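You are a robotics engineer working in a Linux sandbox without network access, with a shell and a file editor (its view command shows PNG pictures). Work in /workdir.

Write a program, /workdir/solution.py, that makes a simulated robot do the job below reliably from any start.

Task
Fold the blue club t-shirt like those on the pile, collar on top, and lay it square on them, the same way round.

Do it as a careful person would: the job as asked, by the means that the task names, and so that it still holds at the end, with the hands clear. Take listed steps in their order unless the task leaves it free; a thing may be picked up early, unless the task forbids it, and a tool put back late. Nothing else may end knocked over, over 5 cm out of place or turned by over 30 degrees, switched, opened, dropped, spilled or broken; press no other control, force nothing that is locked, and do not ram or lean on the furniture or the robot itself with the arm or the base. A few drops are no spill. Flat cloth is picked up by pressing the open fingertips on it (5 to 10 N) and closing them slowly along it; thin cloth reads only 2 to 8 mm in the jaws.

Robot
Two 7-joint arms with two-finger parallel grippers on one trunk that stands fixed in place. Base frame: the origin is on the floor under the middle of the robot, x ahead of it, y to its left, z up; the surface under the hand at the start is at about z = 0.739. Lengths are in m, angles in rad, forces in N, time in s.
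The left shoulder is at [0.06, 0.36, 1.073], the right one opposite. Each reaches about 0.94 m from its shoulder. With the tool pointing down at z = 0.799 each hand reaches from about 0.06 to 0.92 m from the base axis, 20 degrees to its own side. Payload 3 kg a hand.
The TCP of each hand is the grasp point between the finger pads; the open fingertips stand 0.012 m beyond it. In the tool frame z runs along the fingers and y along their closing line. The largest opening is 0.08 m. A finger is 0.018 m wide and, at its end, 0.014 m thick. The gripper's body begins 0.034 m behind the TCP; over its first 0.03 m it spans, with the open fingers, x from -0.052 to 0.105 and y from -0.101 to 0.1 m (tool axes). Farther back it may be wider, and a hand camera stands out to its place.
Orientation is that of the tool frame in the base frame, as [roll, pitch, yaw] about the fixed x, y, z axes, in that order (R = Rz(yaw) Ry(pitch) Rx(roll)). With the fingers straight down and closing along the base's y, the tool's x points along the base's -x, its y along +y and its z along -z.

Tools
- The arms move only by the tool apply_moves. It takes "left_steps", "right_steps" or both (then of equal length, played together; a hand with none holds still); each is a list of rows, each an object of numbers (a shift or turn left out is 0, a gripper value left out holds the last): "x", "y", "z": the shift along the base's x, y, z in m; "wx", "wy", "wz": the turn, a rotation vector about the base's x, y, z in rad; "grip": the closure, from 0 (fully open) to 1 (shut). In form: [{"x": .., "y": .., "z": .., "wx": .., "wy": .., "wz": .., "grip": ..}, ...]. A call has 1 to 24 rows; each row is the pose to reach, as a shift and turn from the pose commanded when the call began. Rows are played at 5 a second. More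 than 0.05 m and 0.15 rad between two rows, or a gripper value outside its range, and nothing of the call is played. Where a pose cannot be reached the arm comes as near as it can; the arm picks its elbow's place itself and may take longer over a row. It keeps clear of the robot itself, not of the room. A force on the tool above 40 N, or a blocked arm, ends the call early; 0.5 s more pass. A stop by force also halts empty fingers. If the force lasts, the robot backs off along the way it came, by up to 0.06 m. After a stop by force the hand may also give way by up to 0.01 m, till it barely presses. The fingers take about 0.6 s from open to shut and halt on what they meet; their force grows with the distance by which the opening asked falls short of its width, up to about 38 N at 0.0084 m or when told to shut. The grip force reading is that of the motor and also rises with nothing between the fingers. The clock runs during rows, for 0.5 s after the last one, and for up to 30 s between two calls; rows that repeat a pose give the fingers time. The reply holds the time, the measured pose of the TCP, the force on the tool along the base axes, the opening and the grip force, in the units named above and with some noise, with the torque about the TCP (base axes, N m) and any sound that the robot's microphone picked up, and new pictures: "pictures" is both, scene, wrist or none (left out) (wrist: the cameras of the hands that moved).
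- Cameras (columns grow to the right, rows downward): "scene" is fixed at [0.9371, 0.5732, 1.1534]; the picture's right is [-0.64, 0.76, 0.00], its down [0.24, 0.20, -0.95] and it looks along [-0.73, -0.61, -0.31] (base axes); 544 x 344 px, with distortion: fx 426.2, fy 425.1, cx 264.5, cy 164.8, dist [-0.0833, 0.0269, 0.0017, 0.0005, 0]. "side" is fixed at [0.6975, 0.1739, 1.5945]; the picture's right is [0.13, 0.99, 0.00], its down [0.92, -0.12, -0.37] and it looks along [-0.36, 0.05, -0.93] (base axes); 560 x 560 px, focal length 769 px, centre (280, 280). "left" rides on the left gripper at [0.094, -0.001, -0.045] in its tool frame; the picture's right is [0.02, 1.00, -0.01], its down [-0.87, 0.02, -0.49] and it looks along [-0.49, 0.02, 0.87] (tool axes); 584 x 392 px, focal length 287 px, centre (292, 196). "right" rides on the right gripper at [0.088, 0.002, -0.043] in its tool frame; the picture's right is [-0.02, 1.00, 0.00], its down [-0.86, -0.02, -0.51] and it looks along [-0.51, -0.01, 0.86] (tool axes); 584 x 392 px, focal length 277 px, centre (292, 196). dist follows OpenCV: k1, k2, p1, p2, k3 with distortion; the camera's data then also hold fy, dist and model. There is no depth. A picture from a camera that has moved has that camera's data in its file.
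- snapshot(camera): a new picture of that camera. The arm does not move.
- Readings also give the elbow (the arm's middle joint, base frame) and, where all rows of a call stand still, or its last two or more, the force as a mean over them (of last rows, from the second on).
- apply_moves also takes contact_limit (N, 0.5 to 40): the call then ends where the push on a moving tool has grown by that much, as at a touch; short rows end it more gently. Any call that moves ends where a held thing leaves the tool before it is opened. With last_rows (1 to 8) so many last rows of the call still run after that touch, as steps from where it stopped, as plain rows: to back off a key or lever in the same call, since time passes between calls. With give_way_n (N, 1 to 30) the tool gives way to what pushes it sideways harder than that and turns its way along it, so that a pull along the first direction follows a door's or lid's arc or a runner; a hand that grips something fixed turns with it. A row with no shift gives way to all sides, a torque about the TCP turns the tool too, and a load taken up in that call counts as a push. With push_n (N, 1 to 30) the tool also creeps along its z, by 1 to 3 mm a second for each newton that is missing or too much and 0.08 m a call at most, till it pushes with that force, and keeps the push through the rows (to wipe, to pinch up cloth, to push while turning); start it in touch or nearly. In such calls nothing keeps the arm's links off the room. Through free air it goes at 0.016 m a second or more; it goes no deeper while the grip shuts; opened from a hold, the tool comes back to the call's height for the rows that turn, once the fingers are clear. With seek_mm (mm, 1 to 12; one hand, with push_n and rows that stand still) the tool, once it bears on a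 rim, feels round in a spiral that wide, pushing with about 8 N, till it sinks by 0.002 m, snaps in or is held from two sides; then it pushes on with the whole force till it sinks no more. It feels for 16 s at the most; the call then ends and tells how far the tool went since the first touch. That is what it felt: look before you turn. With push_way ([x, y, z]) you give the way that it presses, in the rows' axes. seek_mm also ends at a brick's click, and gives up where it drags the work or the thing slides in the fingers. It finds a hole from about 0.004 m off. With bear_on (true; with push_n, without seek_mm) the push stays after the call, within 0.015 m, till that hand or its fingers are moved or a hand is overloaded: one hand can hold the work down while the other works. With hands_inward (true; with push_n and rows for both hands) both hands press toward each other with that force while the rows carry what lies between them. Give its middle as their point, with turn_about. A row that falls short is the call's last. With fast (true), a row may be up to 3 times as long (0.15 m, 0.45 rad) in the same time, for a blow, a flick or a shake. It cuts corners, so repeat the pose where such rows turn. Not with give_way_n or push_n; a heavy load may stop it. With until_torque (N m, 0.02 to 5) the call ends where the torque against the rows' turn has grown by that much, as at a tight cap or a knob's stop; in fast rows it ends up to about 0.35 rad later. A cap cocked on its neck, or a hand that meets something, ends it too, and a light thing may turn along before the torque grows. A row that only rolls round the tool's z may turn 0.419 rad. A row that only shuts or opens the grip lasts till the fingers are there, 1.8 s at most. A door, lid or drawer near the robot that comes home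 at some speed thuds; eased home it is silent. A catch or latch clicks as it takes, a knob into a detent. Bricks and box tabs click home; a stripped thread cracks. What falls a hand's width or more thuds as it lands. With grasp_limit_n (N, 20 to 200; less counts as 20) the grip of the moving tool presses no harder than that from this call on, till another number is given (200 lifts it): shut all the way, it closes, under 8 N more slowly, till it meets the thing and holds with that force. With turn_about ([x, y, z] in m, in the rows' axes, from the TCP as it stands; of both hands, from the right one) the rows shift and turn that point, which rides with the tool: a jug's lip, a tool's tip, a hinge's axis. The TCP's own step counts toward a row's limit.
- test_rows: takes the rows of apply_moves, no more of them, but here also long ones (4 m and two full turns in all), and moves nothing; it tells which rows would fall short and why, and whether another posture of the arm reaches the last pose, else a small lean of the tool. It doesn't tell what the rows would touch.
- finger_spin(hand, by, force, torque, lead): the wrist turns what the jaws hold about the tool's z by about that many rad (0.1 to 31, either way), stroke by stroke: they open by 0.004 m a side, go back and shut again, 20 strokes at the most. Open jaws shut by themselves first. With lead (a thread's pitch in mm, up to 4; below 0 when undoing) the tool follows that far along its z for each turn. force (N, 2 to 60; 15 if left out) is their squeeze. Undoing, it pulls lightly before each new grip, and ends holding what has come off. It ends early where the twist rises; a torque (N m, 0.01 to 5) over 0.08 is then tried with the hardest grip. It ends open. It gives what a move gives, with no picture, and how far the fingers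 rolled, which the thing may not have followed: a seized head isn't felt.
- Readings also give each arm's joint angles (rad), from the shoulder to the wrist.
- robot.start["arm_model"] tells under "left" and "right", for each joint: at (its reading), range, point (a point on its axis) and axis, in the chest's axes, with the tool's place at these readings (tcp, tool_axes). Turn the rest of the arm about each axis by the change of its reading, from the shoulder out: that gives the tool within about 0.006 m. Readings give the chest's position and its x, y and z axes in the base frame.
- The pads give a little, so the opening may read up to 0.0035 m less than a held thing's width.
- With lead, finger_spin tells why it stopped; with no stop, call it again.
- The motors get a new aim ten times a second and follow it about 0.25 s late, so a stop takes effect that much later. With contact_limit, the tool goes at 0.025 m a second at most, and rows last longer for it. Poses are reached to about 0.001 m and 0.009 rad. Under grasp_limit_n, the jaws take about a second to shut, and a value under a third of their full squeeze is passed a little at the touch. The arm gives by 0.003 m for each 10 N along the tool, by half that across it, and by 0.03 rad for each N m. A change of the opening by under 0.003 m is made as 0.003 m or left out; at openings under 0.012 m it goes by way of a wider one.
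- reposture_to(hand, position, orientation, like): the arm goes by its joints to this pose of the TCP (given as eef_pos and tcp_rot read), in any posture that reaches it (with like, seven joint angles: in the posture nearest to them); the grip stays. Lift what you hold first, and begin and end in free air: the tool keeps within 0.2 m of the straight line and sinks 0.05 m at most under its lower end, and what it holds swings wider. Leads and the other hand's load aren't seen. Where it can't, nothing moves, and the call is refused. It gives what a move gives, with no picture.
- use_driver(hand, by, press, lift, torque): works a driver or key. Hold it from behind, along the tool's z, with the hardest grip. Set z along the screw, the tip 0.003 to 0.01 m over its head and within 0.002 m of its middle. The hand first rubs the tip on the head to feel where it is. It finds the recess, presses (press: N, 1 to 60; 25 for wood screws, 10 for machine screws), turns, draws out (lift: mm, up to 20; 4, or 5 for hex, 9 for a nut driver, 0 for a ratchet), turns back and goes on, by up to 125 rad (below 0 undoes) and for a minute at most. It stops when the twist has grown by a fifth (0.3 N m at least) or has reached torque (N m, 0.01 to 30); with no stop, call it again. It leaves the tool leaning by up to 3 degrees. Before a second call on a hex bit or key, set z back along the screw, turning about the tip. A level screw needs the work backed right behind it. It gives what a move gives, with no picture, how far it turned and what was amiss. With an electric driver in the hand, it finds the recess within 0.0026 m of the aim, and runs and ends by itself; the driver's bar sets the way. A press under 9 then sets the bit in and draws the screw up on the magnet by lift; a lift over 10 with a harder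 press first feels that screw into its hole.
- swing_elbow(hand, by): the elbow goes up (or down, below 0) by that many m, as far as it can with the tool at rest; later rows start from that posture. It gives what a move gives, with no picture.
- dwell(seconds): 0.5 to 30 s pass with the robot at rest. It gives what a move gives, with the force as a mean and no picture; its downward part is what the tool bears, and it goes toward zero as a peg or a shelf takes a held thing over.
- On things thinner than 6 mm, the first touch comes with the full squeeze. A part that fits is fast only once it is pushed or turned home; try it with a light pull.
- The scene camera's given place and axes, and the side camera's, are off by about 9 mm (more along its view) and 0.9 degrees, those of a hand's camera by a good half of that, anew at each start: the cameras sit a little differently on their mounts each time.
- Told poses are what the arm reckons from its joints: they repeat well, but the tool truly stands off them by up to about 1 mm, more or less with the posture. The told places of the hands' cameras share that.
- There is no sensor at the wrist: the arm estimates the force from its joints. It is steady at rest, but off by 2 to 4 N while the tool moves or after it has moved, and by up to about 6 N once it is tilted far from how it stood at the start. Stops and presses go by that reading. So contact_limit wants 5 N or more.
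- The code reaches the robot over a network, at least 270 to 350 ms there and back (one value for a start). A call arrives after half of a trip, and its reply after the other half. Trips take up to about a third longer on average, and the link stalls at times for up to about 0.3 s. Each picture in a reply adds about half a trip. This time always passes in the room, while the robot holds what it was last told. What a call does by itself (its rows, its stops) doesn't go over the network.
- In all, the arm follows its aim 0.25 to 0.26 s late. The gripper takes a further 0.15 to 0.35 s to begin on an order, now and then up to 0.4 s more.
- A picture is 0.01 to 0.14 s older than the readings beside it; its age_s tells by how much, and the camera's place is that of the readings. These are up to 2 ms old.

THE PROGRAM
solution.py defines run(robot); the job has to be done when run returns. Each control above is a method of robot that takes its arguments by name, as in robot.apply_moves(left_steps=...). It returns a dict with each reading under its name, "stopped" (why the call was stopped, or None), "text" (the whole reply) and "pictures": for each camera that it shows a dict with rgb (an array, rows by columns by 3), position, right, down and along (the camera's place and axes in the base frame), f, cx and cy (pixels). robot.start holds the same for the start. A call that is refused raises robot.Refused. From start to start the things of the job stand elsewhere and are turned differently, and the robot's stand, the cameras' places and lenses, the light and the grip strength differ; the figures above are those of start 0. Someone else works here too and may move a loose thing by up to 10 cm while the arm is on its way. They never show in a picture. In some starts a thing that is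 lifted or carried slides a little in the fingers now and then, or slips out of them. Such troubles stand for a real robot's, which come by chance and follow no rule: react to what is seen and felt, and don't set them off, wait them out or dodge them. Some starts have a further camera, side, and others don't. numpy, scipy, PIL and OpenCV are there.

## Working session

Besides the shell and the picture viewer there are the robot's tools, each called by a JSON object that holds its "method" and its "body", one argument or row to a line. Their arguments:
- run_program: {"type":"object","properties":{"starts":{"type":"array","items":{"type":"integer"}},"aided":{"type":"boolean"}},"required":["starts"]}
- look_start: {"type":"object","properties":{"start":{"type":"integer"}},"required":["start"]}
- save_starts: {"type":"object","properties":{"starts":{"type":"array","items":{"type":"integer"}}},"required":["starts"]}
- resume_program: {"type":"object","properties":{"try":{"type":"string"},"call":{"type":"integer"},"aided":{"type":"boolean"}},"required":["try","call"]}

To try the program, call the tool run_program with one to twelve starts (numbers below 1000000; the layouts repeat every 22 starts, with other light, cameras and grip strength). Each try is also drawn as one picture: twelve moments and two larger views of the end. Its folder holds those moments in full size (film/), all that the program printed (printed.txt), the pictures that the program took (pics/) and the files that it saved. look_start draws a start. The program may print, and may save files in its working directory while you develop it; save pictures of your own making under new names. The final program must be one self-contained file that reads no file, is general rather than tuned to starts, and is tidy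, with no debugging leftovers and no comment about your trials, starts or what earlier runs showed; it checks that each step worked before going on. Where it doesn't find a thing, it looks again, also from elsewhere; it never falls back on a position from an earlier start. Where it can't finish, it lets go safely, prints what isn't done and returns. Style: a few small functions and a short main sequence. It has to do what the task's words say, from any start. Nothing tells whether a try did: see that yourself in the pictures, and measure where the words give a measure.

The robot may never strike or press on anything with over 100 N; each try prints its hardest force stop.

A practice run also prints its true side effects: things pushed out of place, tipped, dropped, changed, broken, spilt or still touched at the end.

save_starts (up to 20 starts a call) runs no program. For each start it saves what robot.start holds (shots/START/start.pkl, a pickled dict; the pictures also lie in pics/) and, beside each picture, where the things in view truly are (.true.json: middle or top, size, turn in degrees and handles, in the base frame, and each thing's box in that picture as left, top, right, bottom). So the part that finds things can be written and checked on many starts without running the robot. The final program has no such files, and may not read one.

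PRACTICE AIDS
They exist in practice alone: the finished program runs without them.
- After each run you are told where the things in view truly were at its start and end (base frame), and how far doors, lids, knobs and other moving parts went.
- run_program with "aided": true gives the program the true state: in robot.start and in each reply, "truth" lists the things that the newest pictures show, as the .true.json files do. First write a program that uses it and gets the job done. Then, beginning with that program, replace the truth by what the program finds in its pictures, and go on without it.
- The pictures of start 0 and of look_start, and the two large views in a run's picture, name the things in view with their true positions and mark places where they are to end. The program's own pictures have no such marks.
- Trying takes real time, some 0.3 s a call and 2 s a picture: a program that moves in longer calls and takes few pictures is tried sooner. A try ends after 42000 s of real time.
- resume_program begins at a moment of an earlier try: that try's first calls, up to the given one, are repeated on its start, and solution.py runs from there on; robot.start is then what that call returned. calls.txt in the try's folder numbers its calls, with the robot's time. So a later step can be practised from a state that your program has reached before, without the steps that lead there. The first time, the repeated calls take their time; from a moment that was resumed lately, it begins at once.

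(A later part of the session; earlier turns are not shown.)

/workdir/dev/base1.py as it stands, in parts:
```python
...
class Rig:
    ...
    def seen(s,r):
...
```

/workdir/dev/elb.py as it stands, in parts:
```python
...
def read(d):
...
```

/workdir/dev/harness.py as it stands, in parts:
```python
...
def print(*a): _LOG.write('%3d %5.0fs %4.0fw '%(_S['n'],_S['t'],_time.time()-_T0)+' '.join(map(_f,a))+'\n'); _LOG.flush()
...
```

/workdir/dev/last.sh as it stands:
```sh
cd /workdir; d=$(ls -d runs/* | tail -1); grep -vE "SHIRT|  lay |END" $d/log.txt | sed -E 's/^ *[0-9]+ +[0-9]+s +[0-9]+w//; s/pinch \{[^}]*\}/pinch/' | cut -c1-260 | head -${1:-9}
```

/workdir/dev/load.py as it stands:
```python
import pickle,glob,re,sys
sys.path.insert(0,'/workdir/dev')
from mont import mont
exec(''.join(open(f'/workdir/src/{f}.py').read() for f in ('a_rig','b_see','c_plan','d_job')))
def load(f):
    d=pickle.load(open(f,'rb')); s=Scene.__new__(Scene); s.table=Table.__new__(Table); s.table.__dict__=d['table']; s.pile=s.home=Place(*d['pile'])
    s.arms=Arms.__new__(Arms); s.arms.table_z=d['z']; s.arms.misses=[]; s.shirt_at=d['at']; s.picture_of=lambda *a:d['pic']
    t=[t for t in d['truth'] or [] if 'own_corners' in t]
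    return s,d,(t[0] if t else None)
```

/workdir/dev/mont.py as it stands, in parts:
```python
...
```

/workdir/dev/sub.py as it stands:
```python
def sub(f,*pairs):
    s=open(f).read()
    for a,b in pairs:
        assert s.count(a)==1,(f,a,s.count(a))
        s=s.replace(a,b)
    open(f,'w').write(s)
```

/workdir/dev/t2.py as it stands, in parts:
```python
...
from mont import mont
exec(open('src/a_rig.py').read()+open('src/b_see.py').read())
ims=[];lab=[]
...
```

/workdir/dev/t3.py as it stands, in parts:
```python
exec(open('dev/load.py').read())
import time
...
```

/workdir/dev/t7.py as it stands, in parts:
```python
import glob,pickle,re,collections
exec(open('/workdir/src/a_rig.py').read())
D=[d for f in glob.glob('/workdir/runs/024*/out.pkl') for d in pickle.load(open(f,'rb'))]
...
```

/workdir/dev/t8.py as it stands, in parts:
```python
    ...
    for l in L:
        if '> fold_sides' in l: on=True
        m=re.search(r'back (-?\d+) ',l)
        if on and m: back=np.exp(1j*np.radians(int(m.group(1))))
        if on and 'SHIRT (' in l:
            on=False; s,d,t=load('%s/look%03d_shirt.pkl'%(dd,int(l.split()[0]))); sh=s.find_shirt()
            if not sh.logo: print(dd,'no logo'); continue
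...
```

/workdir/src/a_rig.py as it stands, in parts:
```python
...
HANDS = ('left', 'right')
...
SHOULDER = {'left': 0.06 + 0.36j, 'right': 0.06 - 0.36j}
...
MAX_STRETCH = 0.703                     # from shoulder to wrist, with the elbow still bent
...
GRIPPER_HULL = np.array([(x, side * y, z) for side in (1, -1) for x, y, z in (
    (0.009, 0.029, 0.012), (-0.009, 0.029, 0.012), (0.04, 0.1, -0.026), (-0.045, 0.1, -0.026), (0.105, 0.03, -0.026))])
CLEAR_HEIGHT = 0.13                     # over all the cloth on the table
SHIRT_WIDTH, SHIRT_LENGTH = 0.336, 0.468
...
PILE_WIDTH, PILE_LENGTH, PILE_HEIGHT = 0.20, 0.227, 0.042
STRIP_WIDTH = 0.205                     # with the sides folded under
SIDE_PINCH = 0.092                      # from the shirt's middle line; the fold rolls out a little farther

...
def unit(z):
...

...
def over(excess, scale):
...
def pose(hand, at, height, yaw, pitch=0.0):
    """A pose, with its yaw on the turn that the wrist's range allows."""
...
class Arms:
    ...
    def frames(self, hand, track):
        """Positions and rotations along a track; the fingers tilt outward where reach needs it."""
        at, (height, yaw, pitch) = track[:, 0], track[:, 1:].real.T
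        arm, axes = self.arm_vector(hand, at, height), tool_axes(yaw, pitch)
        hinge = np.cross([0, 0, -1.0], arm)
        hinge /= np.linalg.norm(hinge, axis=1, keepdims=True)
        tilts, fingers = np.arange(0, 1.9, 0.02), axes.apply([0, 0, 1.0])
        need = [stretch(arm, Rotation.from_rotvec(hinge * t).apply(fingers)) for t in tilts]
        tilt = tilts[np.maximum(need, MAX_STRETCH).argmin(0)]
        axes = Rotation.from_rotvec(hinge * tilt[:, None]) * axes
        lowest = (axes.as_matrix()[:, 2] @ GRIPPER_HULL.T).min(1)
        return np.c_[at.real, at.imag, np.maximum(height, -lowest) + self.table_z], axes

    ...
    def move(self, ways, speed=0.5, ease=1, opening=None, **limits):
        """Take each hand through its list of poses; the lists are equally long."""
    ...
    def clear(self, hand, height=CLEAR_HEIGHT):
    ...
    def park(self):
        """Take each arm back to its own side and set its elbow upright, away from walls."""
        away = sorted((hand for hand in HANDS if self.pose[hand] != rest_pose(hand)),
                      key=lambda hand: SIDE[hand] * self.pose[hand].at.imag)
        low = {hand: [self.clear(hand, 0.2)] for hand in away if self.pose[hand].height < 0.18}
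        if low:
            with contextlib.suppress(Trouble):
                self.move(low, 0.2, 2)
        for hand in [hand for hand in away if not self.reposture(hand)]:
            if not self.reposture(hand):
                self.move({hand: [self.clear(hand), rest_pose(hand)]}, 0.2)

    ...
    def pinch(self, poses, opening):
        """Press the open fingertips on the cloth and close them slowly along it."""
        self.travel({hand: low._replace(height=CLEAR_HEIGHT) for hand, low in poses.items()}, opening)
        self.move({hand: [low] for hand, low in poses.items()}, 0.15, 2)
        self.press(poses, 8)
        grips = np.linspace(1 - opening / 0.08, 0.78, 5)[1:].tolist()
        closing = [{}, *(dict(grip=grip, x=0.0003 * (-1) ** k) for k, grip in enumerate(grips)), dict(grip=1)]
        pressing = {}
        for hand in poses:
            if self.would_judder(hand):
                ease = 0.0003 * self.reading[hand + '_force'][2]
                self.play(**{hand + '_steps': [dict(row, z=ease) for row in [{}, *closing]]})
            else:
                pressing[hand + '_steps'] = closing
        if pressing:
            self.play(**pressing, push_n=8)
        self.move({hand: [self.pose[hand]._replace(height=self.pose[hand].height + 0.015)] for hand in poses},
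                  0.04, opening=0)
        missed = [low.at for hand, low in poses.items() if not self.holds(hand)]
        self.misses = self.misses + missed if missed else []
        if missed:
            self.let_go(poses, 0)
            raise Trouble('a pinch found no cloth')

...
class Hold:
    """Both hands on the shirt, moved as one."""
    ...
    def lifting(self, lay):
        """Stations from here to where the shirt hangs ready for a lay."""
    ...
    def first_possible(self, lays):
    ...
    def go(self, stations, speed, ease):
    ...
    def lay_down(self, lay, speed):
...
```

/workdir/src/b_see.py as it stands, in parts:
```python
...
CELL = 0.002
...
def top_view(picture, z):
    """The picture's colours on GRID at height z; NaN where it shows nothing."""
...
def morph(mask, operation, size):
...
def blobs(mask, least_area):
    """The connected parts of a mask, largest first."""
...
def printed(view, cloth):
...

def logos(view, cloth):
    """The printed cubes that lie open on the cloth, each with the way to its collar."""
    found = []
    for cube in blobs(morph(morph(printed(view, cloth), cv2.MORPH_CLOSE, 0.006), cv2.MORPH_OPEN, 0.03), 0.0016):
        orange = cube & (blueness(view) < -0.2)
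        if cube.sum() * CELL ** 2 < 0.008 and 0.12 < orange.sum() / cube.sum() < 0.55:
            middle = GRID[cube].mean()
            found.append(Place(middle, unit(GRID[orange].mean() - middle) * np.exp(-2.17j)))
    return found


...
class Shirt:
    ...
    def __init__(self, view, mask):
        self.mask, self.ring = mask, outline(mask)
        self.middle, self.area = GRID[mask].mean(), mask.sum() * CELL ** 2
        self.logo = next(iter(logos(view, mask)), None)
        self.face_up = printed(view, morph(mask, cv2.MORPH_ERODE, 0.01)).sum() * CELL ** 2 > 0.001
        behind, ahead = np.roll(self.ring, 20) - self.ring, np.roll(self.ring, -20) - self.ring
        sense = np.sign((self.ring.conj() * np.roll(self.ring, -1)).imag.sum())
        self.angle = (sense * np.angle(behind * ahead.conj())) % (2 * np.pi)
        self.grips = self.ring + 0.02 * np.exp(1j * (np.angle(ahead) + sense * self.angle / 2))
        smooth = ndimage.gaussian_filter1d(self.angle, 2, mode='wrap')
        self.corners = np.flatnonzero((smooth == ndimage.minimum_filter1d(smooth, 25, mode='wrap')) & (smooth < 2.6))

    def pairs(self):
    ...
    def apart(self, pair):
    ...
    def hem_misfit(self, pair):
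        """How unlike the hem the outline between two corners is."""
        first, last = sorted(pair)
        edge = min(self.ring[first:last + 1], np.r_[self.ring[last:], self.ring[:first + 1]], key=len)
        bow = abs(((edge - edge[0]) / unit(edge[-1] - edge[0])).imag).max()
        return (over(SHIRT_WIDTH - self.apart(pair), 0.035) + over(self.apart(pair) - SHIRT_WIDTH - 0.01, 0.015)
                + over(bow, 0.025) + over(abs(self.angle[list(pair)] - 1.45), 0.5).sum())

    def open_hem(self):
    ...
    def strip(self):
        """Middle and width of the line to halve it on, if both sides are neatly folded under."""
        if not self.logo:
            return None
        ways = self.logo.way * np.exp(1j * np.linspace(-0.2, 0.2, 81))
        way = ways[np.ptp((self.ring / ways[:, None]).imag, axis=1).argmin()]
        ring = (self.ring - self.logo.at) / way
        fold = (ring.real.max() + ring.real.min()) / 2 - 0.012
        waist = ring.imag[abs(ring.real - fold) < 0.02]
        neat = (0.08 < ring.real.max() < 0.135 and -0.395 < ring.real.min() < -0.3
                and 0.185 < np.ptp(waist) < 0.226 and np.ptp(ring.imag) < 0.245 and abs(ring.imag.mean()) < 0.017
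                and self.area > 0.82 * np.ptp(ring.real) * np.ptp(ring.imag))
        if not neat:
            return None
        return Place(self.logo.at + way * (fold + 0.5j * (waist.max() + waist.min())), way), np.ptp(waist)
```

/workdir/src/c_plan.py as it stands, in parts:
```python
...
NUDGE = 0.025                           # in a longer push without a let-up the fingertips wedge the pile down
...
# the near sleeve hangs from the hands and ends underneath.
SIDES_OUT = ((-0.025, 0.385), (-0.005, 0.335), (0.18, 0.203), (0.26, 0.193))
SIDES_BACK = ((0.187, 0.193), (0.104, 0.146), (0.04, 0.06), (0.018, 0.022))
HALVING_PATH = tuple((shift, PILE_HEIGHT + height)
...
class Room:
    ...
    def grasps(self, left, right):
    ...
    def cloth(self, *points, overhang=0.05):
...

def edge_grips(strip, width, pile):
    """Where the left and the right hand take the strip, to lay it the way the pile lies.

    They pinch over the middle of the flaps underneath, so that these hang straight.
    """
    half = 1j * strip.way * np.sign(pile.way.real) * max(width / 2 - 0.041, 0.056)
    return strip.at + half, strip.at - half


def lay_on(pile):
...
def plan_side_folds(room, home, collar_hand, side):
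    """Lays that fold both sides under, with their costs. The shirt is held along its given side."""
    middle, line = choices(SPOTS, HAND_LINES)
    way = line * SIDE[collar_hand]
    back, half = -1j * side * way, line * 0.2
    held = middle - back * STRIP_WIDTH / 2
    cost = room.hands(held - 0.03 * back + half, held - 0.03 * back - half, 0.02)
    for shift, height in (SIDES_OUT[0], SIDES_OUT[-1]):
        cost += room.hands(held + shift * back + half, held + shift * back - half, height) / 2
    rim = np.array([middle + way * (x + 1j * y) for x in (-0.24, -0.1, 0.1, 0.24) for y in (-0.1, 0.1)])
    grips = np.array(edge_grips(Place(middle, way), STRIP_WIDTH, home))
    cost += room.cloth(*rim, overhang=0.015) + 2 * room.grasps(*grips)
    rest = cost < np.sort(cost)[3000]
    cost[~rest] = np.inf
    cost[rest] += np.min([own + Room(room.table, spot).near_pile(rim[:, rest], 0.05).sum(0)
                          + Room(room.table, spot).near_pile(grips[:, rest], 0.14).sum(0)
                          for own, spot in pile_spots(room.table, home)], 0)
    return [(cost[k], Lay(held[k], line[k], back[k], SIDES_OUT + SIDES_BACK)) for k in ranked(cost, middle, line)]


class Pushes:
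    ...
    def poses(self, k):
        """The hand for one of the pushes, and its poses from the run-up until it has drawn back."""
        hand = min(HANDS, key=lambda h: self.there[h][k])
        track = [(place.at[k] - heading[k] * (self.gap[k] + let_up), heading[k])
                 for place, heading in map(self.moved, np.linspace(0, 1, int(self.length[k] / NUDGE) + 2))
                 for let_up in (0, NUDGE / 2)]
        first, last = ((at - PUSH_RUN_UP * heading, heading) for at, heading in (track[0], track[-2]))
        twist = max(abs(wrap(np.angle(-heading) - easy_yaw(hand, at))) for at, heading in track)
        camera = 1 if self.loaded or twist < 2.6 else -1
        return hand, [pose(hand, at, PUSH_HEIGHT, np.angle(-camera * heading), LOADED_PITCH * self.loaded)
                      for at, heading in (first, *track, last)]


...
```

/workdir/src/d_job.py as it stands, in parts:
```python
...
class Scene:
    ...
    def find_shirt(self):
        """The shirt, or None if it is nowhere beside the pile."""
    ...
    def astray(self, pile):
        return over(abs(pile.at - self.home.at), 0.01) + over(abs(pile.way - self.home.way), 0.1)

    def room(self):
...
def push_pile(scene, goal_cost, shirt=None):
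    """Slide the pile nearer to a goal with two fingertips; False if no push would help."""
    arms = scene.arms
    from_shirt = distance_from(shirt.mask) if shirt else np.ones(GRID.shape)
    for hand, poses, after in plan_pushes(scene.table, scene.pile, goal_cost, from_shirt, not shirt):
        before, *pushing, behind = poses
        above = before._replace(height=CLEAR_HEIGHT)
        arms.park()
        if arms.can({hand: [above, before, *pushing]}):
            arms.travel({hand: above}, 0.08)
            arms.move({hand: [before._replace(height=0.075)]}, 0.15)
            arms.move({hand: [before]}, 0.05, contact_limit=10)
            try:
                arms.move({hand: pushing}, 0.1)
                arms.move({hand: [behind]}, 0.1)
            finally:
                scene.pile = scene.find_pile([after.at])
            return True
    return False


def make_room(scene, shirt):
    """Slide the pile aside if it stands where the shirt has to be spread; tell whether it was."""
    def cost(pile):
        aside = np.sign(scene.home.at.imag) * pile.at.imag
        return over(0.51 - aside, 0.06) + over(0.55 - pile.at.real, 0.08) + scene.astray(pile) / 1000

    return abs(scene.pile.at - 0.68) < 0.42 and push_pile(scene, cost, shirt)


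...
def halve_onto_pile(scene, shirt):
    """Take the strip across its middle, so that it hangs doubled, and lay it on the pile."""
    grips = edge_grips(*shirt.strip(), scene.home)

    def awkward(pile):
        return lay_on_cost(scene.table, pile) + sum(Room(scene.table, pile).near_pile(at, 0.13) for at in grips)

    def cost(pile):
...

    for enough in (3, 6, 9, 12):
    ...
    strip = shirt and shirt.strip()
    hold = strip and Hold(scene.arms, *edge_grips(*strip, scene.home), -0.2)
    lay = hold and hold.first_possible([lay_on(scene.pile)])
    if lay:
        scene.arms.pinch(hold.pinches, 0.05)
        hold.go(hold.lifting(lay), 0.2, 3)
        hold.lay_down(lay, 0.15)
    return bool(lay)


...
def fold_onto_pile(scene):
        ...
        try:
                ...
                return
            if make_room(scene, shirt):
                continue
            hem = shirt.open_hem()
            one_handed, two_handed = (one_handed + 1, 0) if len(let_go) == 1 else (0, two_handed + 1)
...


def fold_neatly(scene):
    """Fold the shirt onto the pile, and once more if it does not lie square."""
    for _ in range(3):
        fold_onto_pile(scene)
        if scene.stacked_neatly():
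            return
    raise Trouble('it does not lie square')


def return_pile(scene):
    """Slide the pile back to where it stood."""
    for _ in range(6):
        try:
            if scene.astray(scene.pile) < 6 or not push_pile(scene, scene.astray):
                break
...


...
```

View /workdir/v/m.png

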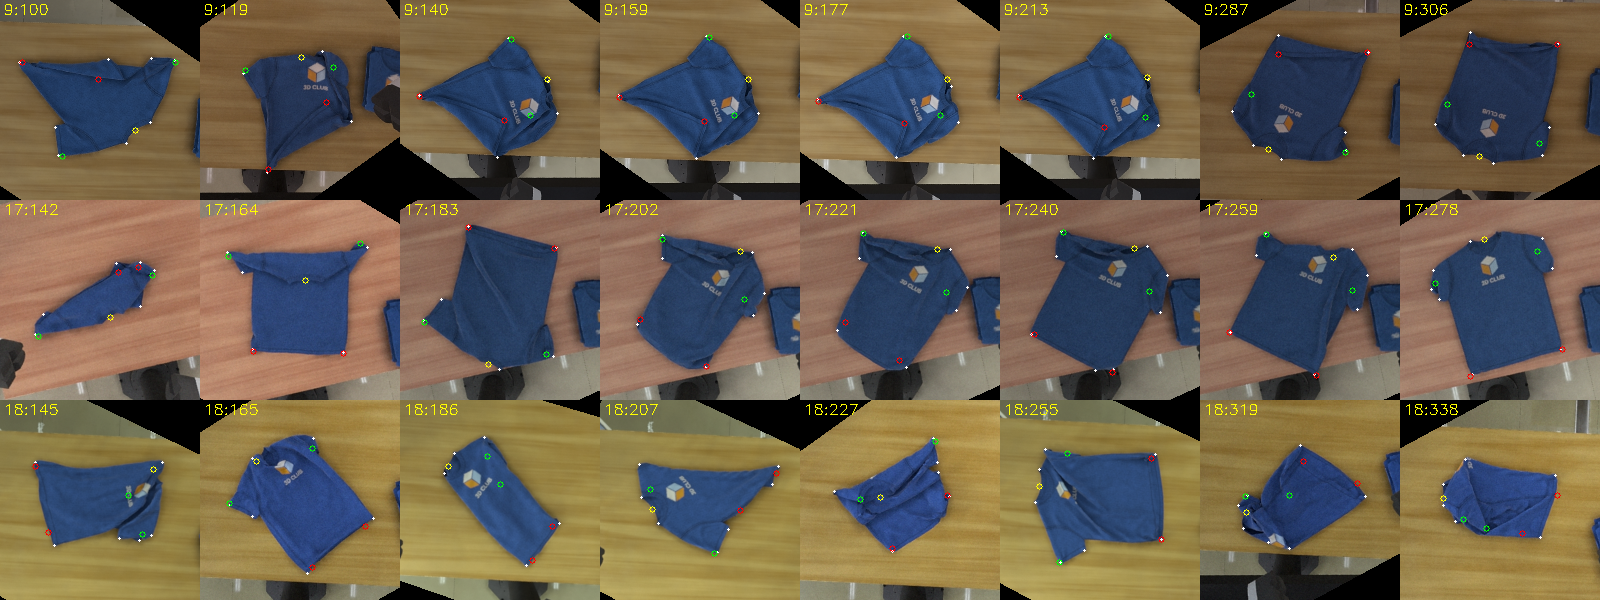

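```bash
cd /workdir && c(){ grep -v "PILE\|^.*  = " | sed -E 's/ +[0-9]+s +[0-9]+w//' | cut -c1-${1:-230}; }; sed -n '/^143/,/^177/p' runs/038_start10/log.txt | c; echo; sed -n '/^126/,/^169/p;/^262/,/^285/p' runs/038_start6/log.txt | c; echo; sed -n '/^274/,$p' runs/038_start14/log.txt | grep -E "PILE|stop|astray" | cut -c1-150; grep -m1 PILE runs/038_start14/log.txt; grep -B3 -A1 "stopped" runs/038_start11/log.txt | c
```

```text
143 SHIRT (0.600,0.219) area 0.092 up True hem 19.859 long 0.501 open None strip [P[(0.596,0.210) 44] 0.199] 0.520
143 > halve_onto_pile
143 > push_pile
158 SHIRT (0.600,0.219) area 0.092 up True hem 19.462 long 0.503 open None strip [P[(0.596,0.211) 44] 0.197] 0.520
160   lay Lay[(0.555,-0.195) line 14 back 14 [0.245 0.312]] span 0.115
165    stopped: stopped in row 1 (left hand): the arm was blocked (arm near the other arm); the commanded pose is now the measured one
165   pinch {l:[(0.553,0.256) 0.025 -0.803 -0.210] r:[(0.639,0.165) 0.025 2.139 -0.210]} {l:[8.000 3.400] r:[5.000 34.500]} [0.004 0.004]
165 > put_down
167 > draw_out
170 Trying again: stopped in row 1 (left hand): the arm was blocked (arm near the other arm); the commanded pose is now the measured one
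177 SHIRT (0.534,0.139) area 0.041 up False hem 6.177 long 0.329 open None strip None 0.240

126 SHIRT (0.738,-0.026) area 0.097 up False hem 0.744 long 0.514 open None strip None 0.560
126 > spread
128   lay Lay[(0.820,0.025) line -25 back 155 [0.280 0.528]] span 0.304
134   pinch {l:[(0.617,0.123) 0.025 -1.567 -0.120] r:[(0.618,-0.187) 0.025 1.575 -0.120]} {l:[3.800 20.000] r:[4.200 22.800]} [0.015 0.014]
136   taut 0.310 {l:[3.800 19.500] r:[4.200 22.300]}
146 SHIRT (0.722,0.071) area 0.108 up True hem 1.653 long 0.446 open None strip None 0.610
146 > spread
148   lay Lay[(0.820,0.025) line -25 back 155 [0.280 0.528]] span 0.296
154 REFUSED apply_moves row 11 steps farther than a row can; nothing moved
154   pinch {l:[(0.897,0.148) 0.025 -3.426 0.600] r:[(0.782,-0.125) 0.025 1.116 -0.120]} {l:[3.200 28.000] r:[2.900 21.000]} [0.002 -0.000]
154 > put_down
156 > draw_out
157 REFUSED apply_moves row 1 steps farther than a row can; nothing moved
158 REFUSED apply_moves row 1 steps farther than a row can; nothing moved
159 > draw_out
162 Trying again: row 11 steps farther than a row can; nothing moved
169 SHIRT (0.757,0.155) area 0.069 up True hem 3.485 long 0.515 open None strip None 0.410
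262 SHIRT (0.762,-0.024) area 0.074 up False hem 1.867 long 0.483 open None strip None 0.440
262 > spread
264   lay Lay[(0.820,0.025) line -25 back 155 [0.280 0.528]] span 0.290
269   pinch {l:[(0.660,0.118) 0.025 -1.480 -0.120] r:[(0.687,-0.176) 0.025 1.661 -0.120]} {l:[3.200 22.200] r:[4.700 3.000]} [0.014 0.015]
273    stopped: stopped in row 1 (right hand): the held thing left the tool; the commanded pose is now the measured one
273 > put_down
275 > draw_out
278 Trying again: stopped in row 1 (right hand): the held thing left the tool; the commanded pose is now the measured one
285 SHIRT (0.723,0.142) area 0.068 up False hem 1.951 long 0.527 open None strip None 0.390

280   691s 4039w    stopped: stopped in row 12 (right hand): the force on the tool passed its limit at 40 N (the readings are from after the stop); th
284   700s 4063w PILE P[(0.587,-0.142) 16] true [P[(0.589,-0.140) 15] P[(0.602,-0.139) 15]] z 0.731
298   735s 4120w PILE P[(0.555,-0.077) 33] true [P[(0.556,-0.078) 32] P[(0.568,-0.070) 32]] z 0.731
309   762s 4189w PILE P[(0.634,-0.171) 40] true [P[(0.634,-0.173) 40] P[(0.646,-0.169) 40]] z 0.731
320   788s 4238w PILE P[(0.595,-0.131) 42] true [P[(0.593,-0.131) 44] P[(0.603,-0.125) 44]] z 0.731
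331   814s 4295w PILE P[(0.631,-0.185) 40] true [P[(0.631,-0.188) 39] P[(0.644,-0.183) 39]] z 0.731
331   814s 4295w astray 2.382
 22    47s   33w PILE P[(0.623,-0.193) 46] true [P[(0.623,-0.190) 48] P[(0.635,-0.188) 45]] z 0.731
102   lay Lay[(0.860,-0.025) line 0 back 180 [0.280 0.498]] span 0.455
108   pinch {l:[(0.662,0.134) 0.025 -0.948 -0.120] r:[(0.913,-0.240) 0.025 3.294 0.600]} {l:[3.400 33.100] r:[3.700 33.000]} [0.014 0.017]
112   taut 0.491 {l:[3.200 33.300] r:[3.900 32.800]}
114    stopped: stopped in row 9 (right hand): the force on the tool passed its limit at 40 N (the readings are from after the stop); the commanded pose is now the me
114 > put_down
114 Trying again: stopped in row 9 (right hand): the force on the tool passed its limit at 40 N (the readings are from after the stop); the commanded pose is now the measured one
122 SHIRT (0.774,-0.024) area 0.096 up False hem 1.123 long 0.517 open None strip None 0.540
```

```bash
cd /workdir && f(){ for n in ${@:2}; do ls runs/038_start$1/look$(printf %03d $n)_shirt.pkl; done; }; python3 dev/looks.py 8 200 0.36 $(f 6 101 126 146 169 192 213 241 262 285 306 327) $(f 13 318 339 362 391) $(f 21 335 355 374) $(f 14 128 153 181) $(f 19 589 607 647)
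```

```text
(no output)
```

View /workdir/v/m.png

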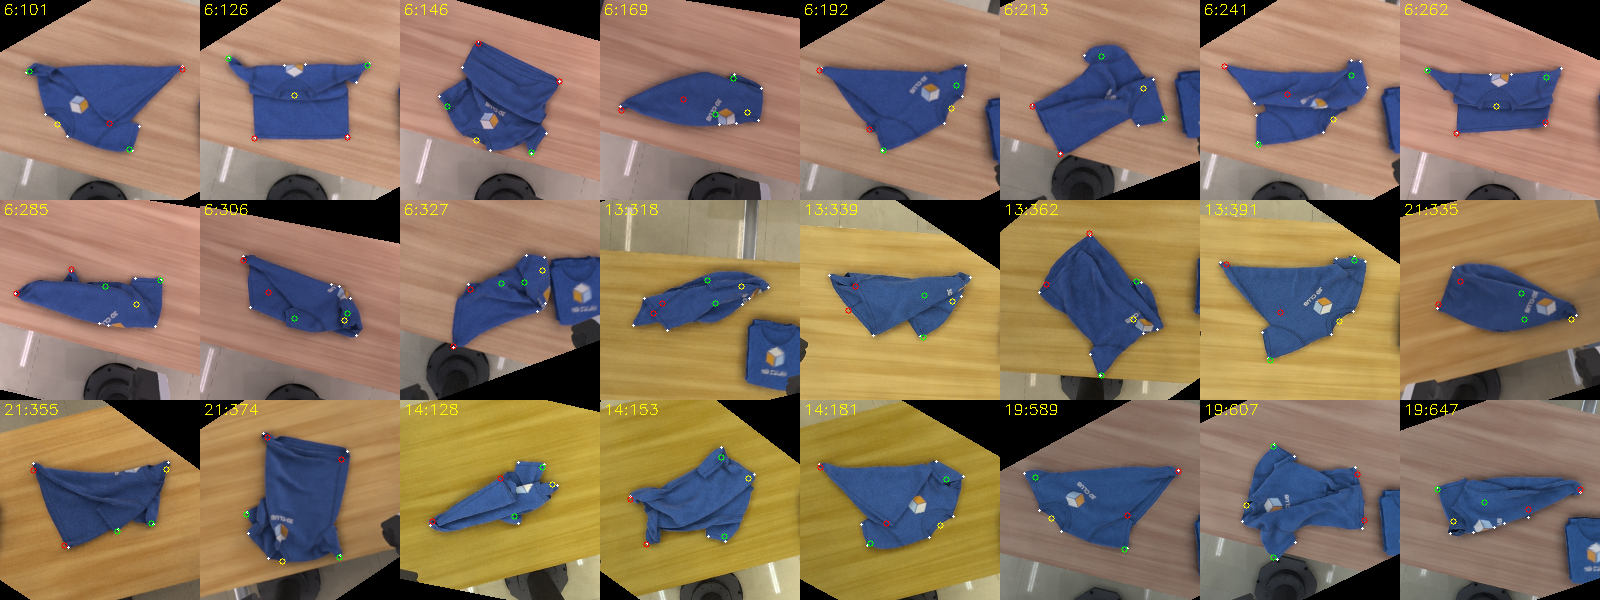

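```bash
cd /workdir && cat > dev/t9.py <<'EOF'
exec(open('dev/load.py').read())
fs=[]
for dd in sys.argv[1:]:
    L=open(dd+'/log.txt').read().split('\n'); on=False; prev=None
    for l in L:
        if '> fold_sides' in l: on=True
        m=re.search(r'back (-?\d+) ',l)
        if on and m: back=np.exp(1j*np.radians(int(m.group(1))))
        if not re.match(r' *\d+ .*SHIRT \(',l): continue
        f='%s/look%03d_shirt.pkl'%(dd,int(l.split()[0]))
        if on:
            on=False; s,d,t=load(prev); a=s.find_shirt(); v=top_view(d['pic'],d['z']+.008); fs.append(prev)
            cube=[c.sum()*CELL**2 for c in blobs(morph(morph(printed(v,a.mask),cv2.MORPH_CLOSE,0.006),cv2.MORPH_OPEN,0.03),0.0016)][0]
            pr=printed(v,morph(a.mask,cv2.MORPH_ERODE,0.01)).sum()*CELL**2
            pair=min(a.pairs(),key=a.hem_misfit); one,two=a.ring[list(pair)]; w=1j*unit(one-two); w*=np.sign((a.logo.way/w).real); off=(a.logo.at-(one+two)/2)/w
            g=(a.ring-a.logo.at)/a.logo.way; y=g.imag[abs(g.real+0.12)<.01]; top=g.real[abs(g.imag)<0.07].max()
            s,d,t=load(f); sh=s.find_shirt(); o=''
            if sh.logo:
                ways = sh.logo.way * np.exp(1j * np.linspace(-0.2, 0.2, 81)); way = ways[np.ptp((sh.ring / ways[:, None]).imag, axis=1).argmin()]
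                r=(sh.ring-sh.logo.at)/way; yy=r.imag[abs(r.real-.05)<.015]; o='-> %4.0f %4.0f %s'%(500*(yy.min()+yy.max()),1e3*r.imag.mean(),bool(sh.strip()))
            print('%-22s cube %.1f print %.1f area %.3f span %.3f off %.2f %4.0f tilt %5.2f sides %4.0f %4.0f top %3.0f'%(prev[5:-10].replace('start','').replace('look',''),cube*1e3,pr*1e3,a.area,abs(one-two),off.real,1e3*off.imag,np.angle(a.logo.way/w),1e3*y.min(),1e3*y.max(),1e3*top),o)
open('/tmp/fs','w').write(' '.join(fs))
EOF
python3 dev/t9.py runs/026* runs/032* runs/038*; grep -E "^(113|114|115) " runs/038_start11/joints.txt | cut -d'|' -f2;  grep -E "^(161|162|163|164|165) " runs/038_start10/joints.txt; grep PILE runs/038_start11/log.txt | head -2 | cut -c1-80
```

```text
  0.860 -0.274  0.762 q -0.05  1.27  0.28  0.89 -0.25  0.89 -2.51 F  -2  -1   1 w  3.7
  0.901 -0.273  0.764 q -0.06  1.31  0.27  0.91 -0.28  0.56 -2.51 F  -1  -1   2 w 29.8
  0.901 -0.273  0.943 q  0.04  1.02  0.17  0.92 -0.38  0.93 -2.44 F  -3  -0  -0 w 29.8
161 424.2  0.552  0.257  0.872 q  0.12  0.18  0.10  2.49  0.33  0.31 -0.91 F   0   0   0 w 49.8 |  0.640  0.165  0.873 q  0.54  1.00  0.25  1.07 -0.00  1.06 -1.46 F   0  -1  -0 w 49.8
162 426.8  0.553  0.256  0.767 q  0.04  0.49  0.19  2.43  0.42  0.06 -1.01 F   1  -1   0 w 49.8 |  0.638  0.166  0.767 q  0.56  1.20  0.24  0.99 -0.02  0.95 -1.48 F  -0  -2  -0 w 49.8
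163 429.2  0.554  0.255  0.760 q  0.04  0.52  0.20  2.41  0.41  0.05 -1.01 F   0   1   8 w 49.8 |  0.638  0.168  0.761 q  0.56  1.22  0.24  0.96 -0.02  0.95 -1.48 F  -1  -3   8 w 49.8
164 436.9  0.555  0.255  0.760 q  0.05  0.52  0.19  2.41  0.41  0.04 -1.00 F  -1  -0   8 w  8.6 |  0.639  0.169  0.761 q  0.56  1.23  0.25  0.95 -0.03  0.96 -1.48 F   1  -2   8 w  5.0
165 437.8  0.555  0.255  0.761 q  0.05  0.52  0.19  2.41  0.41  0.05 -1.00 F   1  -1   3 w  8.0 |  0.638  0.169  0.762 q  0.56  1.22  0.25  0.95 -0.03  0.96 -1.48 F   0  -1   1 w  5.0
 21    42s   29w PILE P[(0.676,-0.296) 8] true [P[(0.676,-0.295) 10] P[(0.688,-0
 39    84s   60w PILE P[(0.685,-0.485) -3] true [P[(0.684,-0.484) -2] P[(0.701,-Traceback (most recent call last):
  File "/workdir/dev/t9.py", line 12, in <module>
    on=False; s,d,t=load(prev); a=s.find_shirt(); v=top_view(d['pic'],d['z']+.008); fs.append(prev)
                    ~~~~^^^^^^
  File "<string>", line 6, in load
TypeError: expected str, bytes or os.PathLike object, not NoneType
```

```bash
cd /workdir && sed -i "s/^open('\/tmp\/fs'/        prev=f\nopen('\/tmp\/fs'/" dev/t9.py && python3 dev/t9.py runs/026* runs/032* runs/038*; for d in runs/032* runs/038*; do for n in $(awk '/> halve/{on=1} on&&/ pinch /{print $1; on=0}' $d/log.txt); do grep -E "^ *$n " $d/joints.txt | awk -v d=${d#runs/} '{print d,$1,"L",$3,$4,"q5,6",$11,$12,"R",$21,$22,"q5,6",$29,$30}'; done; done; python3 -c "
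import pickle,glob
d=pickle.load(open(glob.glob('shots/*/start.pkl')[0],'rb'))['arm_model']['left']
print([j['range'] for j in d['joints']] if 'joints' in d else d)"
```

```text
026_0/264              cube 3.4 print 4.6 area 0.160 span 0.326 off 0.35    4 tilt -0.02 sides -177  171 top 108 ->   -1   -5 True
026_0/445              cube 3.2 print 4.3 area 0.156 span 0.311 off 0.36  -11 tilt -0.07 sides -184  149 top 116 ->   29   20 False
026_1/126              cube 3.3 print 4.3 area 0.170 span 0.329 off 0.36  -19 tilt -0.05 sides -174  177 top 113 ->    2    2 True
026_1/365              cube 3.1 print 4.0 area 0.153 span 0.330 off 0.33   -3 tilt  0.11 sides -165  177 top 119 ->    0    3 True
026_19/126             cube 2.9 print 4.0 area 0.128 span 0.338 off 0.30   -3 tilt  0.06 sides -157  172 top  96 ->  -12   -7 True
026_19/273             cube 1.8 print 2.4 area 0.123 span 0.271 off 0.29   44 tilt  0.06 sides -163  138 top  92 ->   20   10 True
026_2/294              cube 3.3 print 4.3 area 0.158 span 0.294 off 0.35  -32 tilt  0.01 sides -155  180 top 119 ->    4    2 True
026_21/325             cube 3.5 print 4.8 area 0.152 span 0.326 off 0.33   30 tilt  0.12 sides -171  169 top 114 ->    8    5 True
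026_4/079              cube 3.5 print 4.7 area 0.162 span 0.329 off 0.36  -13 tilt -0.07 sides -162  173 top 111 ->   -9   -6 True
026_5/161              cube 3.4 print 4.5 area 0.164 span 0.325 off 0.36  -21 tilt -0.02 sides -165  179 top 111 ->   10    3 True
026_6/104              cube 3.0 print 4.1 area 0.137 span 0.327 off 0.29   -8 tilt -0.06 sides -174  168 top 102 ->   15   13 True
026_7/127              cube 3.0 print 4.1 area 0.147 span 0.320 off 0.36    4 tilt  0.00 sides -145  176 top 103 ->   10    2 True
026_8/307              cube 3.4 print 4.6 area 0.151 span 0.321 off 0.33   43 tilt  0.07 sides -179  162 top 115 ->   -6   -3 True
032_10/172             cube 3.4 print 4.7 area 0.156 span 0.328 off 0.33   18 tilt  0.08 sides -171  174 top 113 ->   12    9 True
032_12/196             cube 3.4 print 4.7 area 0.163 span 0.336 off 0.36   -8 tilt  0.03 sides -162  174 top 109 ->   -1    3 True
032_13/229             cube 3.4 print 4.6 area 0.159 span 0.319 off 0.33   21 tilt  0.16 sides -163  181 top 120 ->   -0   -3 True
032_13/457             cube 3.1 print 4.3 area 0.164 span 0.338 off 0.34  -27 tilt -0.06 sides -168  176 top 110 ->   12   15 True
032_14/205             cube 3.1 print 4.5 area 0.156 span 0.320 off 0.36  -26 tilt -0.03 sides -156  175 top 101 ->   32   22 False
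032_15/154             cube 3.4 print 4.5 area 0.161 span 0.323 off 0.36    4 tilt  0.02 sides -173  174 top 112 ->    9    5 True
032_15/406             cube 3.1 print 4.2 area 0.159 span 0.311 off 0.34    7 tilt  0.05 sides -174  169 top 117 ->   -7  -10 True
032_16/139             cube 3.6 print 4.8 area 0.160 span 0.334 off 0.34  -12 tilt -0.07 sides -177  170 top 108 ->    7   -4 True
032_17/157             cube 2.5 print 3.6 area 0.143 span 0.289 off 0.35  -18 tilt  0.12 sides -129  200 top 110 ->  -27  -22 False
032_17/368             cube 3.3 print 4.5 area 0.155 span 0.325 off 0.36  -13 tilt -0.05 sides -168  168 top 103 ->  -16  -12 True
032_28/157             cube 3.4 print 4.5 area 0.155 span 0.324 off 0.34  -13 tilt  0.02 sides -163  174 top 111 ->   14   10 True
032_28/369             cube 3.5 print 4.7 area 0.164 span 0.334 off 0.34  -35 tilt -0.04 sides -168  176 top 109 ->   12   10 True
032_3/176              cube 3.4 print 4.7 area 0.162 span 0.300 off 0.35   25 tilt  0.05 sides -175  169 top 115 ->   16    9 True
032_33/136             cube 3.5 print 4.8 area 0.164 span 0.331 off 0.36  -15 tilt -0.03 sides -172  177 top 113 ->    7    3 True
038_10/124             cube 3.4 print 4.5 area 0.164 span 0.336 off 0.36  -14 tilt -0.03 sides -171  174 top 108 ->    0   -5 True
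038_10/272             cube 3.2 print 4.3 area 0.156 span 0.331 off 0.36  -16 tilt -0.02 sides -161  175 top 104 ->    3   -4 True
038_11/160             cube 3.0 print 3.3 area 0.106 span 0.325 off 0.20   18 tilt  0.16 sides -171  175 top 104 ->    7    2 True
038_13/173             cube 3.1 print 4.3 area 0.145 span 0.312 off 0.35  -21 tilt -0.06 sides -167  157 top  99 ->    7   10 True
038_14/223             cube 3.4 print 4.8 area 0.160 span 0.326 off 0.36    0 tilt  0.00 sides -164  173 top 103 ->   -5  -10 True
038_15/151             cube 3.2 print 4.2 area 0.152 span 0.331 off 0.35   45 tilt  0.01 sides -194  133 top  97 ->   -6   -1 True
038_15/349             cube 3.4 print 4.5 area 0.170 span 0.323 off 0.36  -26 tilt -0.04 sides -169  176 top 105 ->    1    1 True
038_17/278             cube 3.3 print 4.6 area 0.167 span 0.331 off 0.36    4 tilt  0.01 sides -177  174 top 106 ->   -1   -7 True
038_18/165             cube 2.4 print 3.3 area 0.139 span 0.308 off 0.34  -27 tilt -0.16 sides -153  164 top  97 ->  -36  -32 False
038_18/255             cube 1.8 print 2.4 area 0.143 span 0.307 off 0.34  -43 tilt  0.10 sides -110  201 top 106 ->   27   33 False
038_19/140             cube 3.5 print 4.4 area 0.113 span 0.327 off 0.24  -35 tilt -0.09 sides -148  187 top 102 ->    2   -3 True
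038_20/142             cube 3.4 print 4.6 area 0.159 span 0.324 off 0.36   -0 tilt  0.02 sides -168  179 top 108 ->    4   -5 True
038_21/189             cube 3.5 print 4.8 area 0.137 span 0.322 off 0.29   17 tilt  0.10 sides -159  171 top 119 ->    4   -1 True
032_start12 237 L 0.591 0.162 q5,6 0.24 0.19 R 0.658 0.057 q5,6 0.05 0.82
032_start13 271 L 0.535 0.190 q5,6 0.33 0.05 R 0.608 0.095 q5,6 0.04 0.75
032_start13 509 L 0.535 0.143 q5,6 0.11 0.05 R 0.617 0.048 q5,6 0.08 0.75
032_start15 195 L 0.531 0.149 q5,6 0.13 0.05 R 0.613 0.060 q5,6 0.07 0.76
032_start15 447 L 0.545 0.146 q5,6 0.17 0.09 R 0.622 0.040 q5,6 0.10 0.72
032_start16 181 L 0.502 0.247 q5,6 0.50 -0.02 R 0.589 0.154 q5,6 -0.01 0.84
032_start17 411 L 0.521 0.239 q5,6 0.47 0.02 R 0.610 0.149 q5,6 -0.01 0.91
032_start28 209 L 0.533 0.150 q5,6 0.23 0.09 R 0.606 0.050 q5,6 0.09 0.71
032_start28 410 L 0.554 0.156 q5,6 0.20 0.12 R 0.636 0.055 q5,6 0.07 0.80
032_start3 228 L 0.559 0.212 q5,6 0.25 0.07 R 0.655 0.123 q5,6 -0.00 1.00
032_start33 203 L 0.537 0.167 q5,6 0.22 0.03 R 0.622 0.077 q5,6 0.07 0.80
038_start10 165 L 0.555 0.255 q5,6 0.41 0.05 R 0.638 0.169 q5,6 -0.03 0.96
038_start10 314 L 0.560 0.237 q5,6 0.35 0.08 R 0.643 0.152 q5,6 -0.05 1.02
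038_start13 227 L 0.535 0.180 q5,6 0.24 0.04 R 0.627 0.080 q5,6 0.05 0.82
038_start14 265 L 0.532 0.209 q5,6 0.23 -0.02 R 0.629 0.129 q5,6 0.02 0.96
038_start15 193 L 0.528 0.155 q5,6 0.17 0.05 R 0.619 0.049 q5,6 0.08 0.74
038_start15 390 L 0.548 0.149 q5,6 0.13 0.07 R 0.628 0.058 q5,6 0.07 0.80
038_start17 320 L 0.519 0.243 q5,6 0.36 -0.02 R 0.624 0.160 q5,6 -0.03 1.02
038_start19 194 L 0.633 0.184 q5,6 0.06 0.37 R 0.745 0.110 q5,6 -1.06 0.92
038_start19 520 L 0.639 0.180 q5,6 0.04 0.17 R 0.750 0.113 q5,6 -0.84 0.75
038_start20 195 L 0.553 0.156 q5,6 0.19 0.08 R 0.630 0.063 q5,6 0.07 0.78
038_start21 244 L 0.638 -0.160 q5,6 -0.00 0.93 R 0.541 -0.238 q5,6 0.34 -0.01
{'at': [0.16458, -0.03857, 0.085, 2.09003, 0.00454, 1.08909, 0.24714], 'range': [[-2.86234, 2.86234], [-1.72788, 1.72788], [-2.86234, 2.86234], [0.10472, 3.03687], [-2.86234, 2.86234], [-0.57596, 3.12414], [-3.64774, 2.07694]], 'point': [[0.06, 0.36, 0.0], [0.06, 0.36, 0.0], [0.048, 0.362, 0.3158], [0.1278, 0.3416, 0.3189], [0.4948, 0.2485, 0.2145], [0.4948, 0.2485, 0.2145], [0.5802, 0.2268, 0.1076]], 'axis': [[0.0, 0.0, -1.0], [0.1638, 0.9865, 0.0], [0.0381, -0.0063, -0.9993], [0.2469, 0.969, 0.0033], [-0.8596, 0.2175, 0.4624], [0.2449, 0.9696, -0.0008], [-0.0007, 0.001, 1.0]], 'slides': [False, False, False, False, False, False, False], 'tcp': [0.5803, 0.2267, 0.0076], 'tool_axes': [[-1.0, 0.0002, -0.0007], [0.0002, 1.0, -0.001], [0.0007, -0.001, -1.0]]}
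```

```bash
cd /workdir && python3 - <<'EOF'
exec(open('dev/sub.py').read())
sub('src/a_rig.py',
("(0.009, 0.029, 0.012), (-0.009, 0.029, 0.012)","(0.009, 0.042, 0.012), (-0.009, 0.042, 0.012)"),
("tilt = tilts[np.maximum(need, MAX_STRETCH).argmin(0)]","tilt = tilts[(np.maximum(need, MAX_STRETCH) + 0.01 * tilts[:, None]).argmin(0)]"),
("STRIP_WIDTH = 0.205 ","STRIP_WIDTH = 0.197 "),
("SIDE_PINCH = 0.092 ","SIDE_PINCH = 0.09  "),
("""        self.move({hand: [self.pose[hand]._replace(height=self.pose[hand].height + 0.015)] for hand in poses},
                  0.04, opening=0)
""","""        with contextlib.suppress(Trouble):
            self.move({hand: [self.clear(hand, self.pose[hand].height + 0.015)] for hand in poses}, 0.04, opening=0)
"""),
)
sub('src/b_see.py',
("def logos(view, cloth):","def logos(view, cloth, least_area=0.0016):"),
("cv2.MORPH_OPEN, 0.03), 0.0016):","cv2.MORPH_OPEN, 0.03), least_area):"),
("next(iter(logos(view, mask)), None)","next(iter(logos(view, mask, 0.0026)), None)"),
("""        bow = abs(((edge - edge[0]) / unit(edge[-1] - edge[0])).imag).max()
        return (over(SHIRT_WIDTH - self.apart(pair), 0.035) + over(self.apart(pair) - SHIRT_WIDTH - 0.01, 0.015)
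                + over(bow, 0.025) + over(abs(self.angle[list(pair)] - 1.45), 0.5).sum())
""","""        middle, line = (edge[0] + edge[-1]) / 2, unit(edge[-1] - edge[0])
        bow, excess = abs(((edge - middle) / line).imag).max(), self.apart(pair) - SHIRT_WIDTH
        misfit = (over(-excess, 0.035) + over(excess - 0.01, 0.015) + over(bow, 0.025)
                  + over(abs(self.angle[list(pair)] - 1.45), 0.5).sum())
        if self.logo:
            aside, askew = abs(((self.logo.at - middle) / line).real), abs((self.logo.way / line).real)
            misfit += over(aside - 0.07, 0.03) + over(askew - 0.35, 0.12)
        return misfit
"""),
("0.185 < np.ptp(waist) < 0.226 and np.ptp(ring.imag) < 0.245","0.177 < np.ptp(waist) < 0.22 and np.ptp(ring.imag) < 0.235"),
)
sub('src/c_plan.py',
("""SIDES_OUT = ((-0.025, 0.385), (-0.005, 0.335), (0.18, 0.203), (0.26, 0.193))
SIDES_BACK = ((0.187, 0.193), (0.104, 0.146), (0.04, 0.06), (0.018, 0.022))""",
"""SIDES_OUT = ((-0.033, 0.385), (-0.013, 0.335), (0.174, 0.195), (0.252, 0.185))
SIDES_BACK = ((0.18, 0.185), (0.1, 0.14), (0.039, 0.058), (0.018, 0.022))"""),
('''def edge_grips(strip, width, pile):''','''def edge_grips(strip, width, pile, spare=0.0):'''),
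("max(width / 2 - 0.041, 0.056)","(max(width / 2 - 0.042, 0.056) + spare)"),
("""    cost += room.cloth(*rim, overhang=0.015) + 2 * room.grasps(*grips)
""","""    cost += room.cloth(*rim, overhang=0.018) + 2 * room.grasps(*grips)
    cost += sum(over(abs(at - SHOULDER[hand]) - 0.77, 0.02) for hand, at in zip(HANDS, grips))
"""),
("for let_up in (0, NUDGE / 2)]","for let_up in (0, NUDGE / 3)]"),
)
sub('src/d_job.py',
("arms.move({hand: pushing}, 0.1)","arms.move({hand: pushing}, 0.1, contact_limit=20)"),
('''    """Slide the pile aside if it stands where the shirt has to be spread; tell whether it was."""''','''    """Slide the pile aside if it stands where the shirt has to be spread, and give the shirt as then seen."""'''),
("""    return abs(scene.pile.at - 0.68) < 0.42 and push_pile(scene, cost, shirt)
""","""    for _ in range(3):
        if abs(scene.pile.at - 0.68) > 0.42 or not push_pile(scene, cost, shirt):
            break
        shirt = scene.find_shirt() or shirt
    return shirt
"""),
("""            if make_room(scene, shirt):
                continue
""","""            shirt = make_room(scene, shirt)
"""),
("over(abs(pile.at - self.home.at), 0.01) + over(abs(pile.way - self.home.way), 0.1)","over(abs(pile.at - self.home.at), 0.01) + over(abs(pile.way - self.home.way), 0.12)"),
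("""    hold = strip and Hold(scene.arms, *edge_grips(*strip, scene.home), -0.2)
    lay = hold and hold.first_possible([lay_on(scene.pile)])
    if lay:
        scene.arms.pinch(hold.pinches, 0.05)
        hold.go(hold.lifting(lay), 0.2, 3)
        hold.lay_down(lay, 0.15)
    return bool(lay)
""","""    lay = lay_on(scene.pile)
    for spare, pitch in itertools.product((0, 0.006, 0.014, 0.024), (-0.2, -0.33)) if strip else []:
        hold, tighter = (Hold(scene.arms, *edge_grips(*strip, scene.home, spare - less), pitch) for less in (0, 0.005))
        if tighter.first_possible([lay]):
            scene.arms.pinch(hold.pinches, 0.05)
            hold.go(hold.lifting(lay), 0.2, 3)
            hold.lay_down(lay, 0.15)
            return True
    return False
"""),
("""    for _ in range(6):
        try:
            if scene.astray""","""    for _ in range(12):
        try:
            if scene.astray"""),
)
EOF
cat dev/t3.py; time python3 dev/t3.py 2>&1 | cut -c1-200
```

```text
exec(open('dev/load.py').read())
import time
from multiprocessing import Pool
r=0.004
def px(z): return (int((0.8-z.imag)/r),int((1.15-z.real)/r))
def rect(im,p,l,w,c):
    cv2.polylines(im,[np.array([px(p.at+p.way*(a*l/2+1j*b*w/2)) for a,b in ((1,1),(1.2,0),(1,-1),(-1,-1),(-1,1))])],True,c,1)
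class S: pass
class Done(Exception): pass
def one(item):
    global push_pile,Hold
    k,(td,tp,zt)=item; rng=np.random.default_rng(); N=lambda s:s*complex(*rng.normal(size=2))
    T=Table.__new__(Table); T.__dict__=td; home=Place(*tp); sc=Scene.__new__(Scene); sc.table=T; sc.pile=sc.home=home; sc.arms=None
    im=np.zeros((250,400,3),'u1'); im[cv2.resize(((T.from_edges(GRID)>0)&(T.from_ends(GRID)>0))[25:525,50:850][::-1,::-1].astype('u1'),(400,250))>0]=(50,60,70)
    cnt=[0,1.]
    def push_pile(scene,goal,shirt=None):
        fs=distance_from(shirt.mask) if shirt else np.ones(GRID.shape)
        for h,poses,after in plan_pushes(T,scene.pile,goal,fs,not shirt):
            scene.pile=Place(after.at+N(.006),after.way*np.exp(1j*N(.06).real)); cnt[0]+=1
            cnt[1]=min(cnt[1],covers(fs,after.at+after.way*patch((-.115,.115),(-.1,.1))).min(),covers(fs,poses[0].at+np.exp(1j*poses[0].yaw)*np.array([.05j,-.05j])).min()); return True
        return False
    s=S(); s.mask=abs(GRID-0.7+0.15j*np.sign(home.at.imag))<0.1
    while make_room(sc,s) and cnt[0]<5: pass
    pile=sc.pile; room=sc.room(); rect(im,home,.227,.2,(255,100,0)); rect(im,pile,.227,.2,(255,200,200)); strips=side_fold_plans(sc)
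    l=plan_lays(room,0.55,(1,-1))[0]; hs=np.array([l.at+l.line*.275,l.at-l.line*.275])
    msg=['%2d r%d wide %.2f %.2f'%(k,cnt[0],outside(hs,pile).min(),T.from_ends(hs).min())]
    for sn,col in ((1,(0,255,0)),(-1,(0,0,255))):
        lay=plan_lays(room,0.31,(sn,),strips)[0]; E=lay.path[0][0]+0.03; rect(im,Place(lay.at+lay.back*(E/2-.02),lay.back),E,.336,col)
        best=[]
        for (ch,side),l in strips.items():
            hp=lay.at+side*1j*lay.back*.095; g=room.side_grasps(ch,hp+lay.back*(E-.07),hp)
            best.append((g+l[0][0],g,Place(l[0][1].at+l[0][1].back*.1+N(.01),l[0][1].line*SIDE[ch])))
        t,g,st=min(best,key=lambda x:x[0]); rect(im,st,.47,.205,(0,255,255) if sn>0 else (0,150,255))
        s.mask=outside(GRID,st,.48,.21)<0; s.strip=lambda:(st,0.205); sc.pile=pile; cnt[:]=[0,1.]; sc.find_shirt=lambda:None
        halve_onto_pile(sc,s); q=sc.pile; n,gap=cnt; grips=np.array(edge_grips(st,.205,home))
        rect(im,q,.227,.2,(255,0,255) if sn>0 else (160,0,160)); cnt[0]=0
        try: return_pile(sc)
        except Trouble: pass
        msg.append('| E%.2f pin %4.1f str %4.1f p%d lay %4.1f gap %.3f %.2f back %d %3.1f'%(E,g,t-g,n,lay_on_cost(T,q),gap,outside(grips,q).min(),cnt[0],sc.astray(sc.pile)))
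    return ' '.join(msg),im,k
R=Pool(8).map(one,list(pickle.load(open('dev/layouts.pkl','rb')).items()))
for m,_,_ in R: print(m)
mont([x[1] for x in R],'v/m.png',4,None,[x[2] for x in R])
Still running in the background as job /tmp/bash_jobs.1000/1dd5f99277f3 (pid 9948).
```

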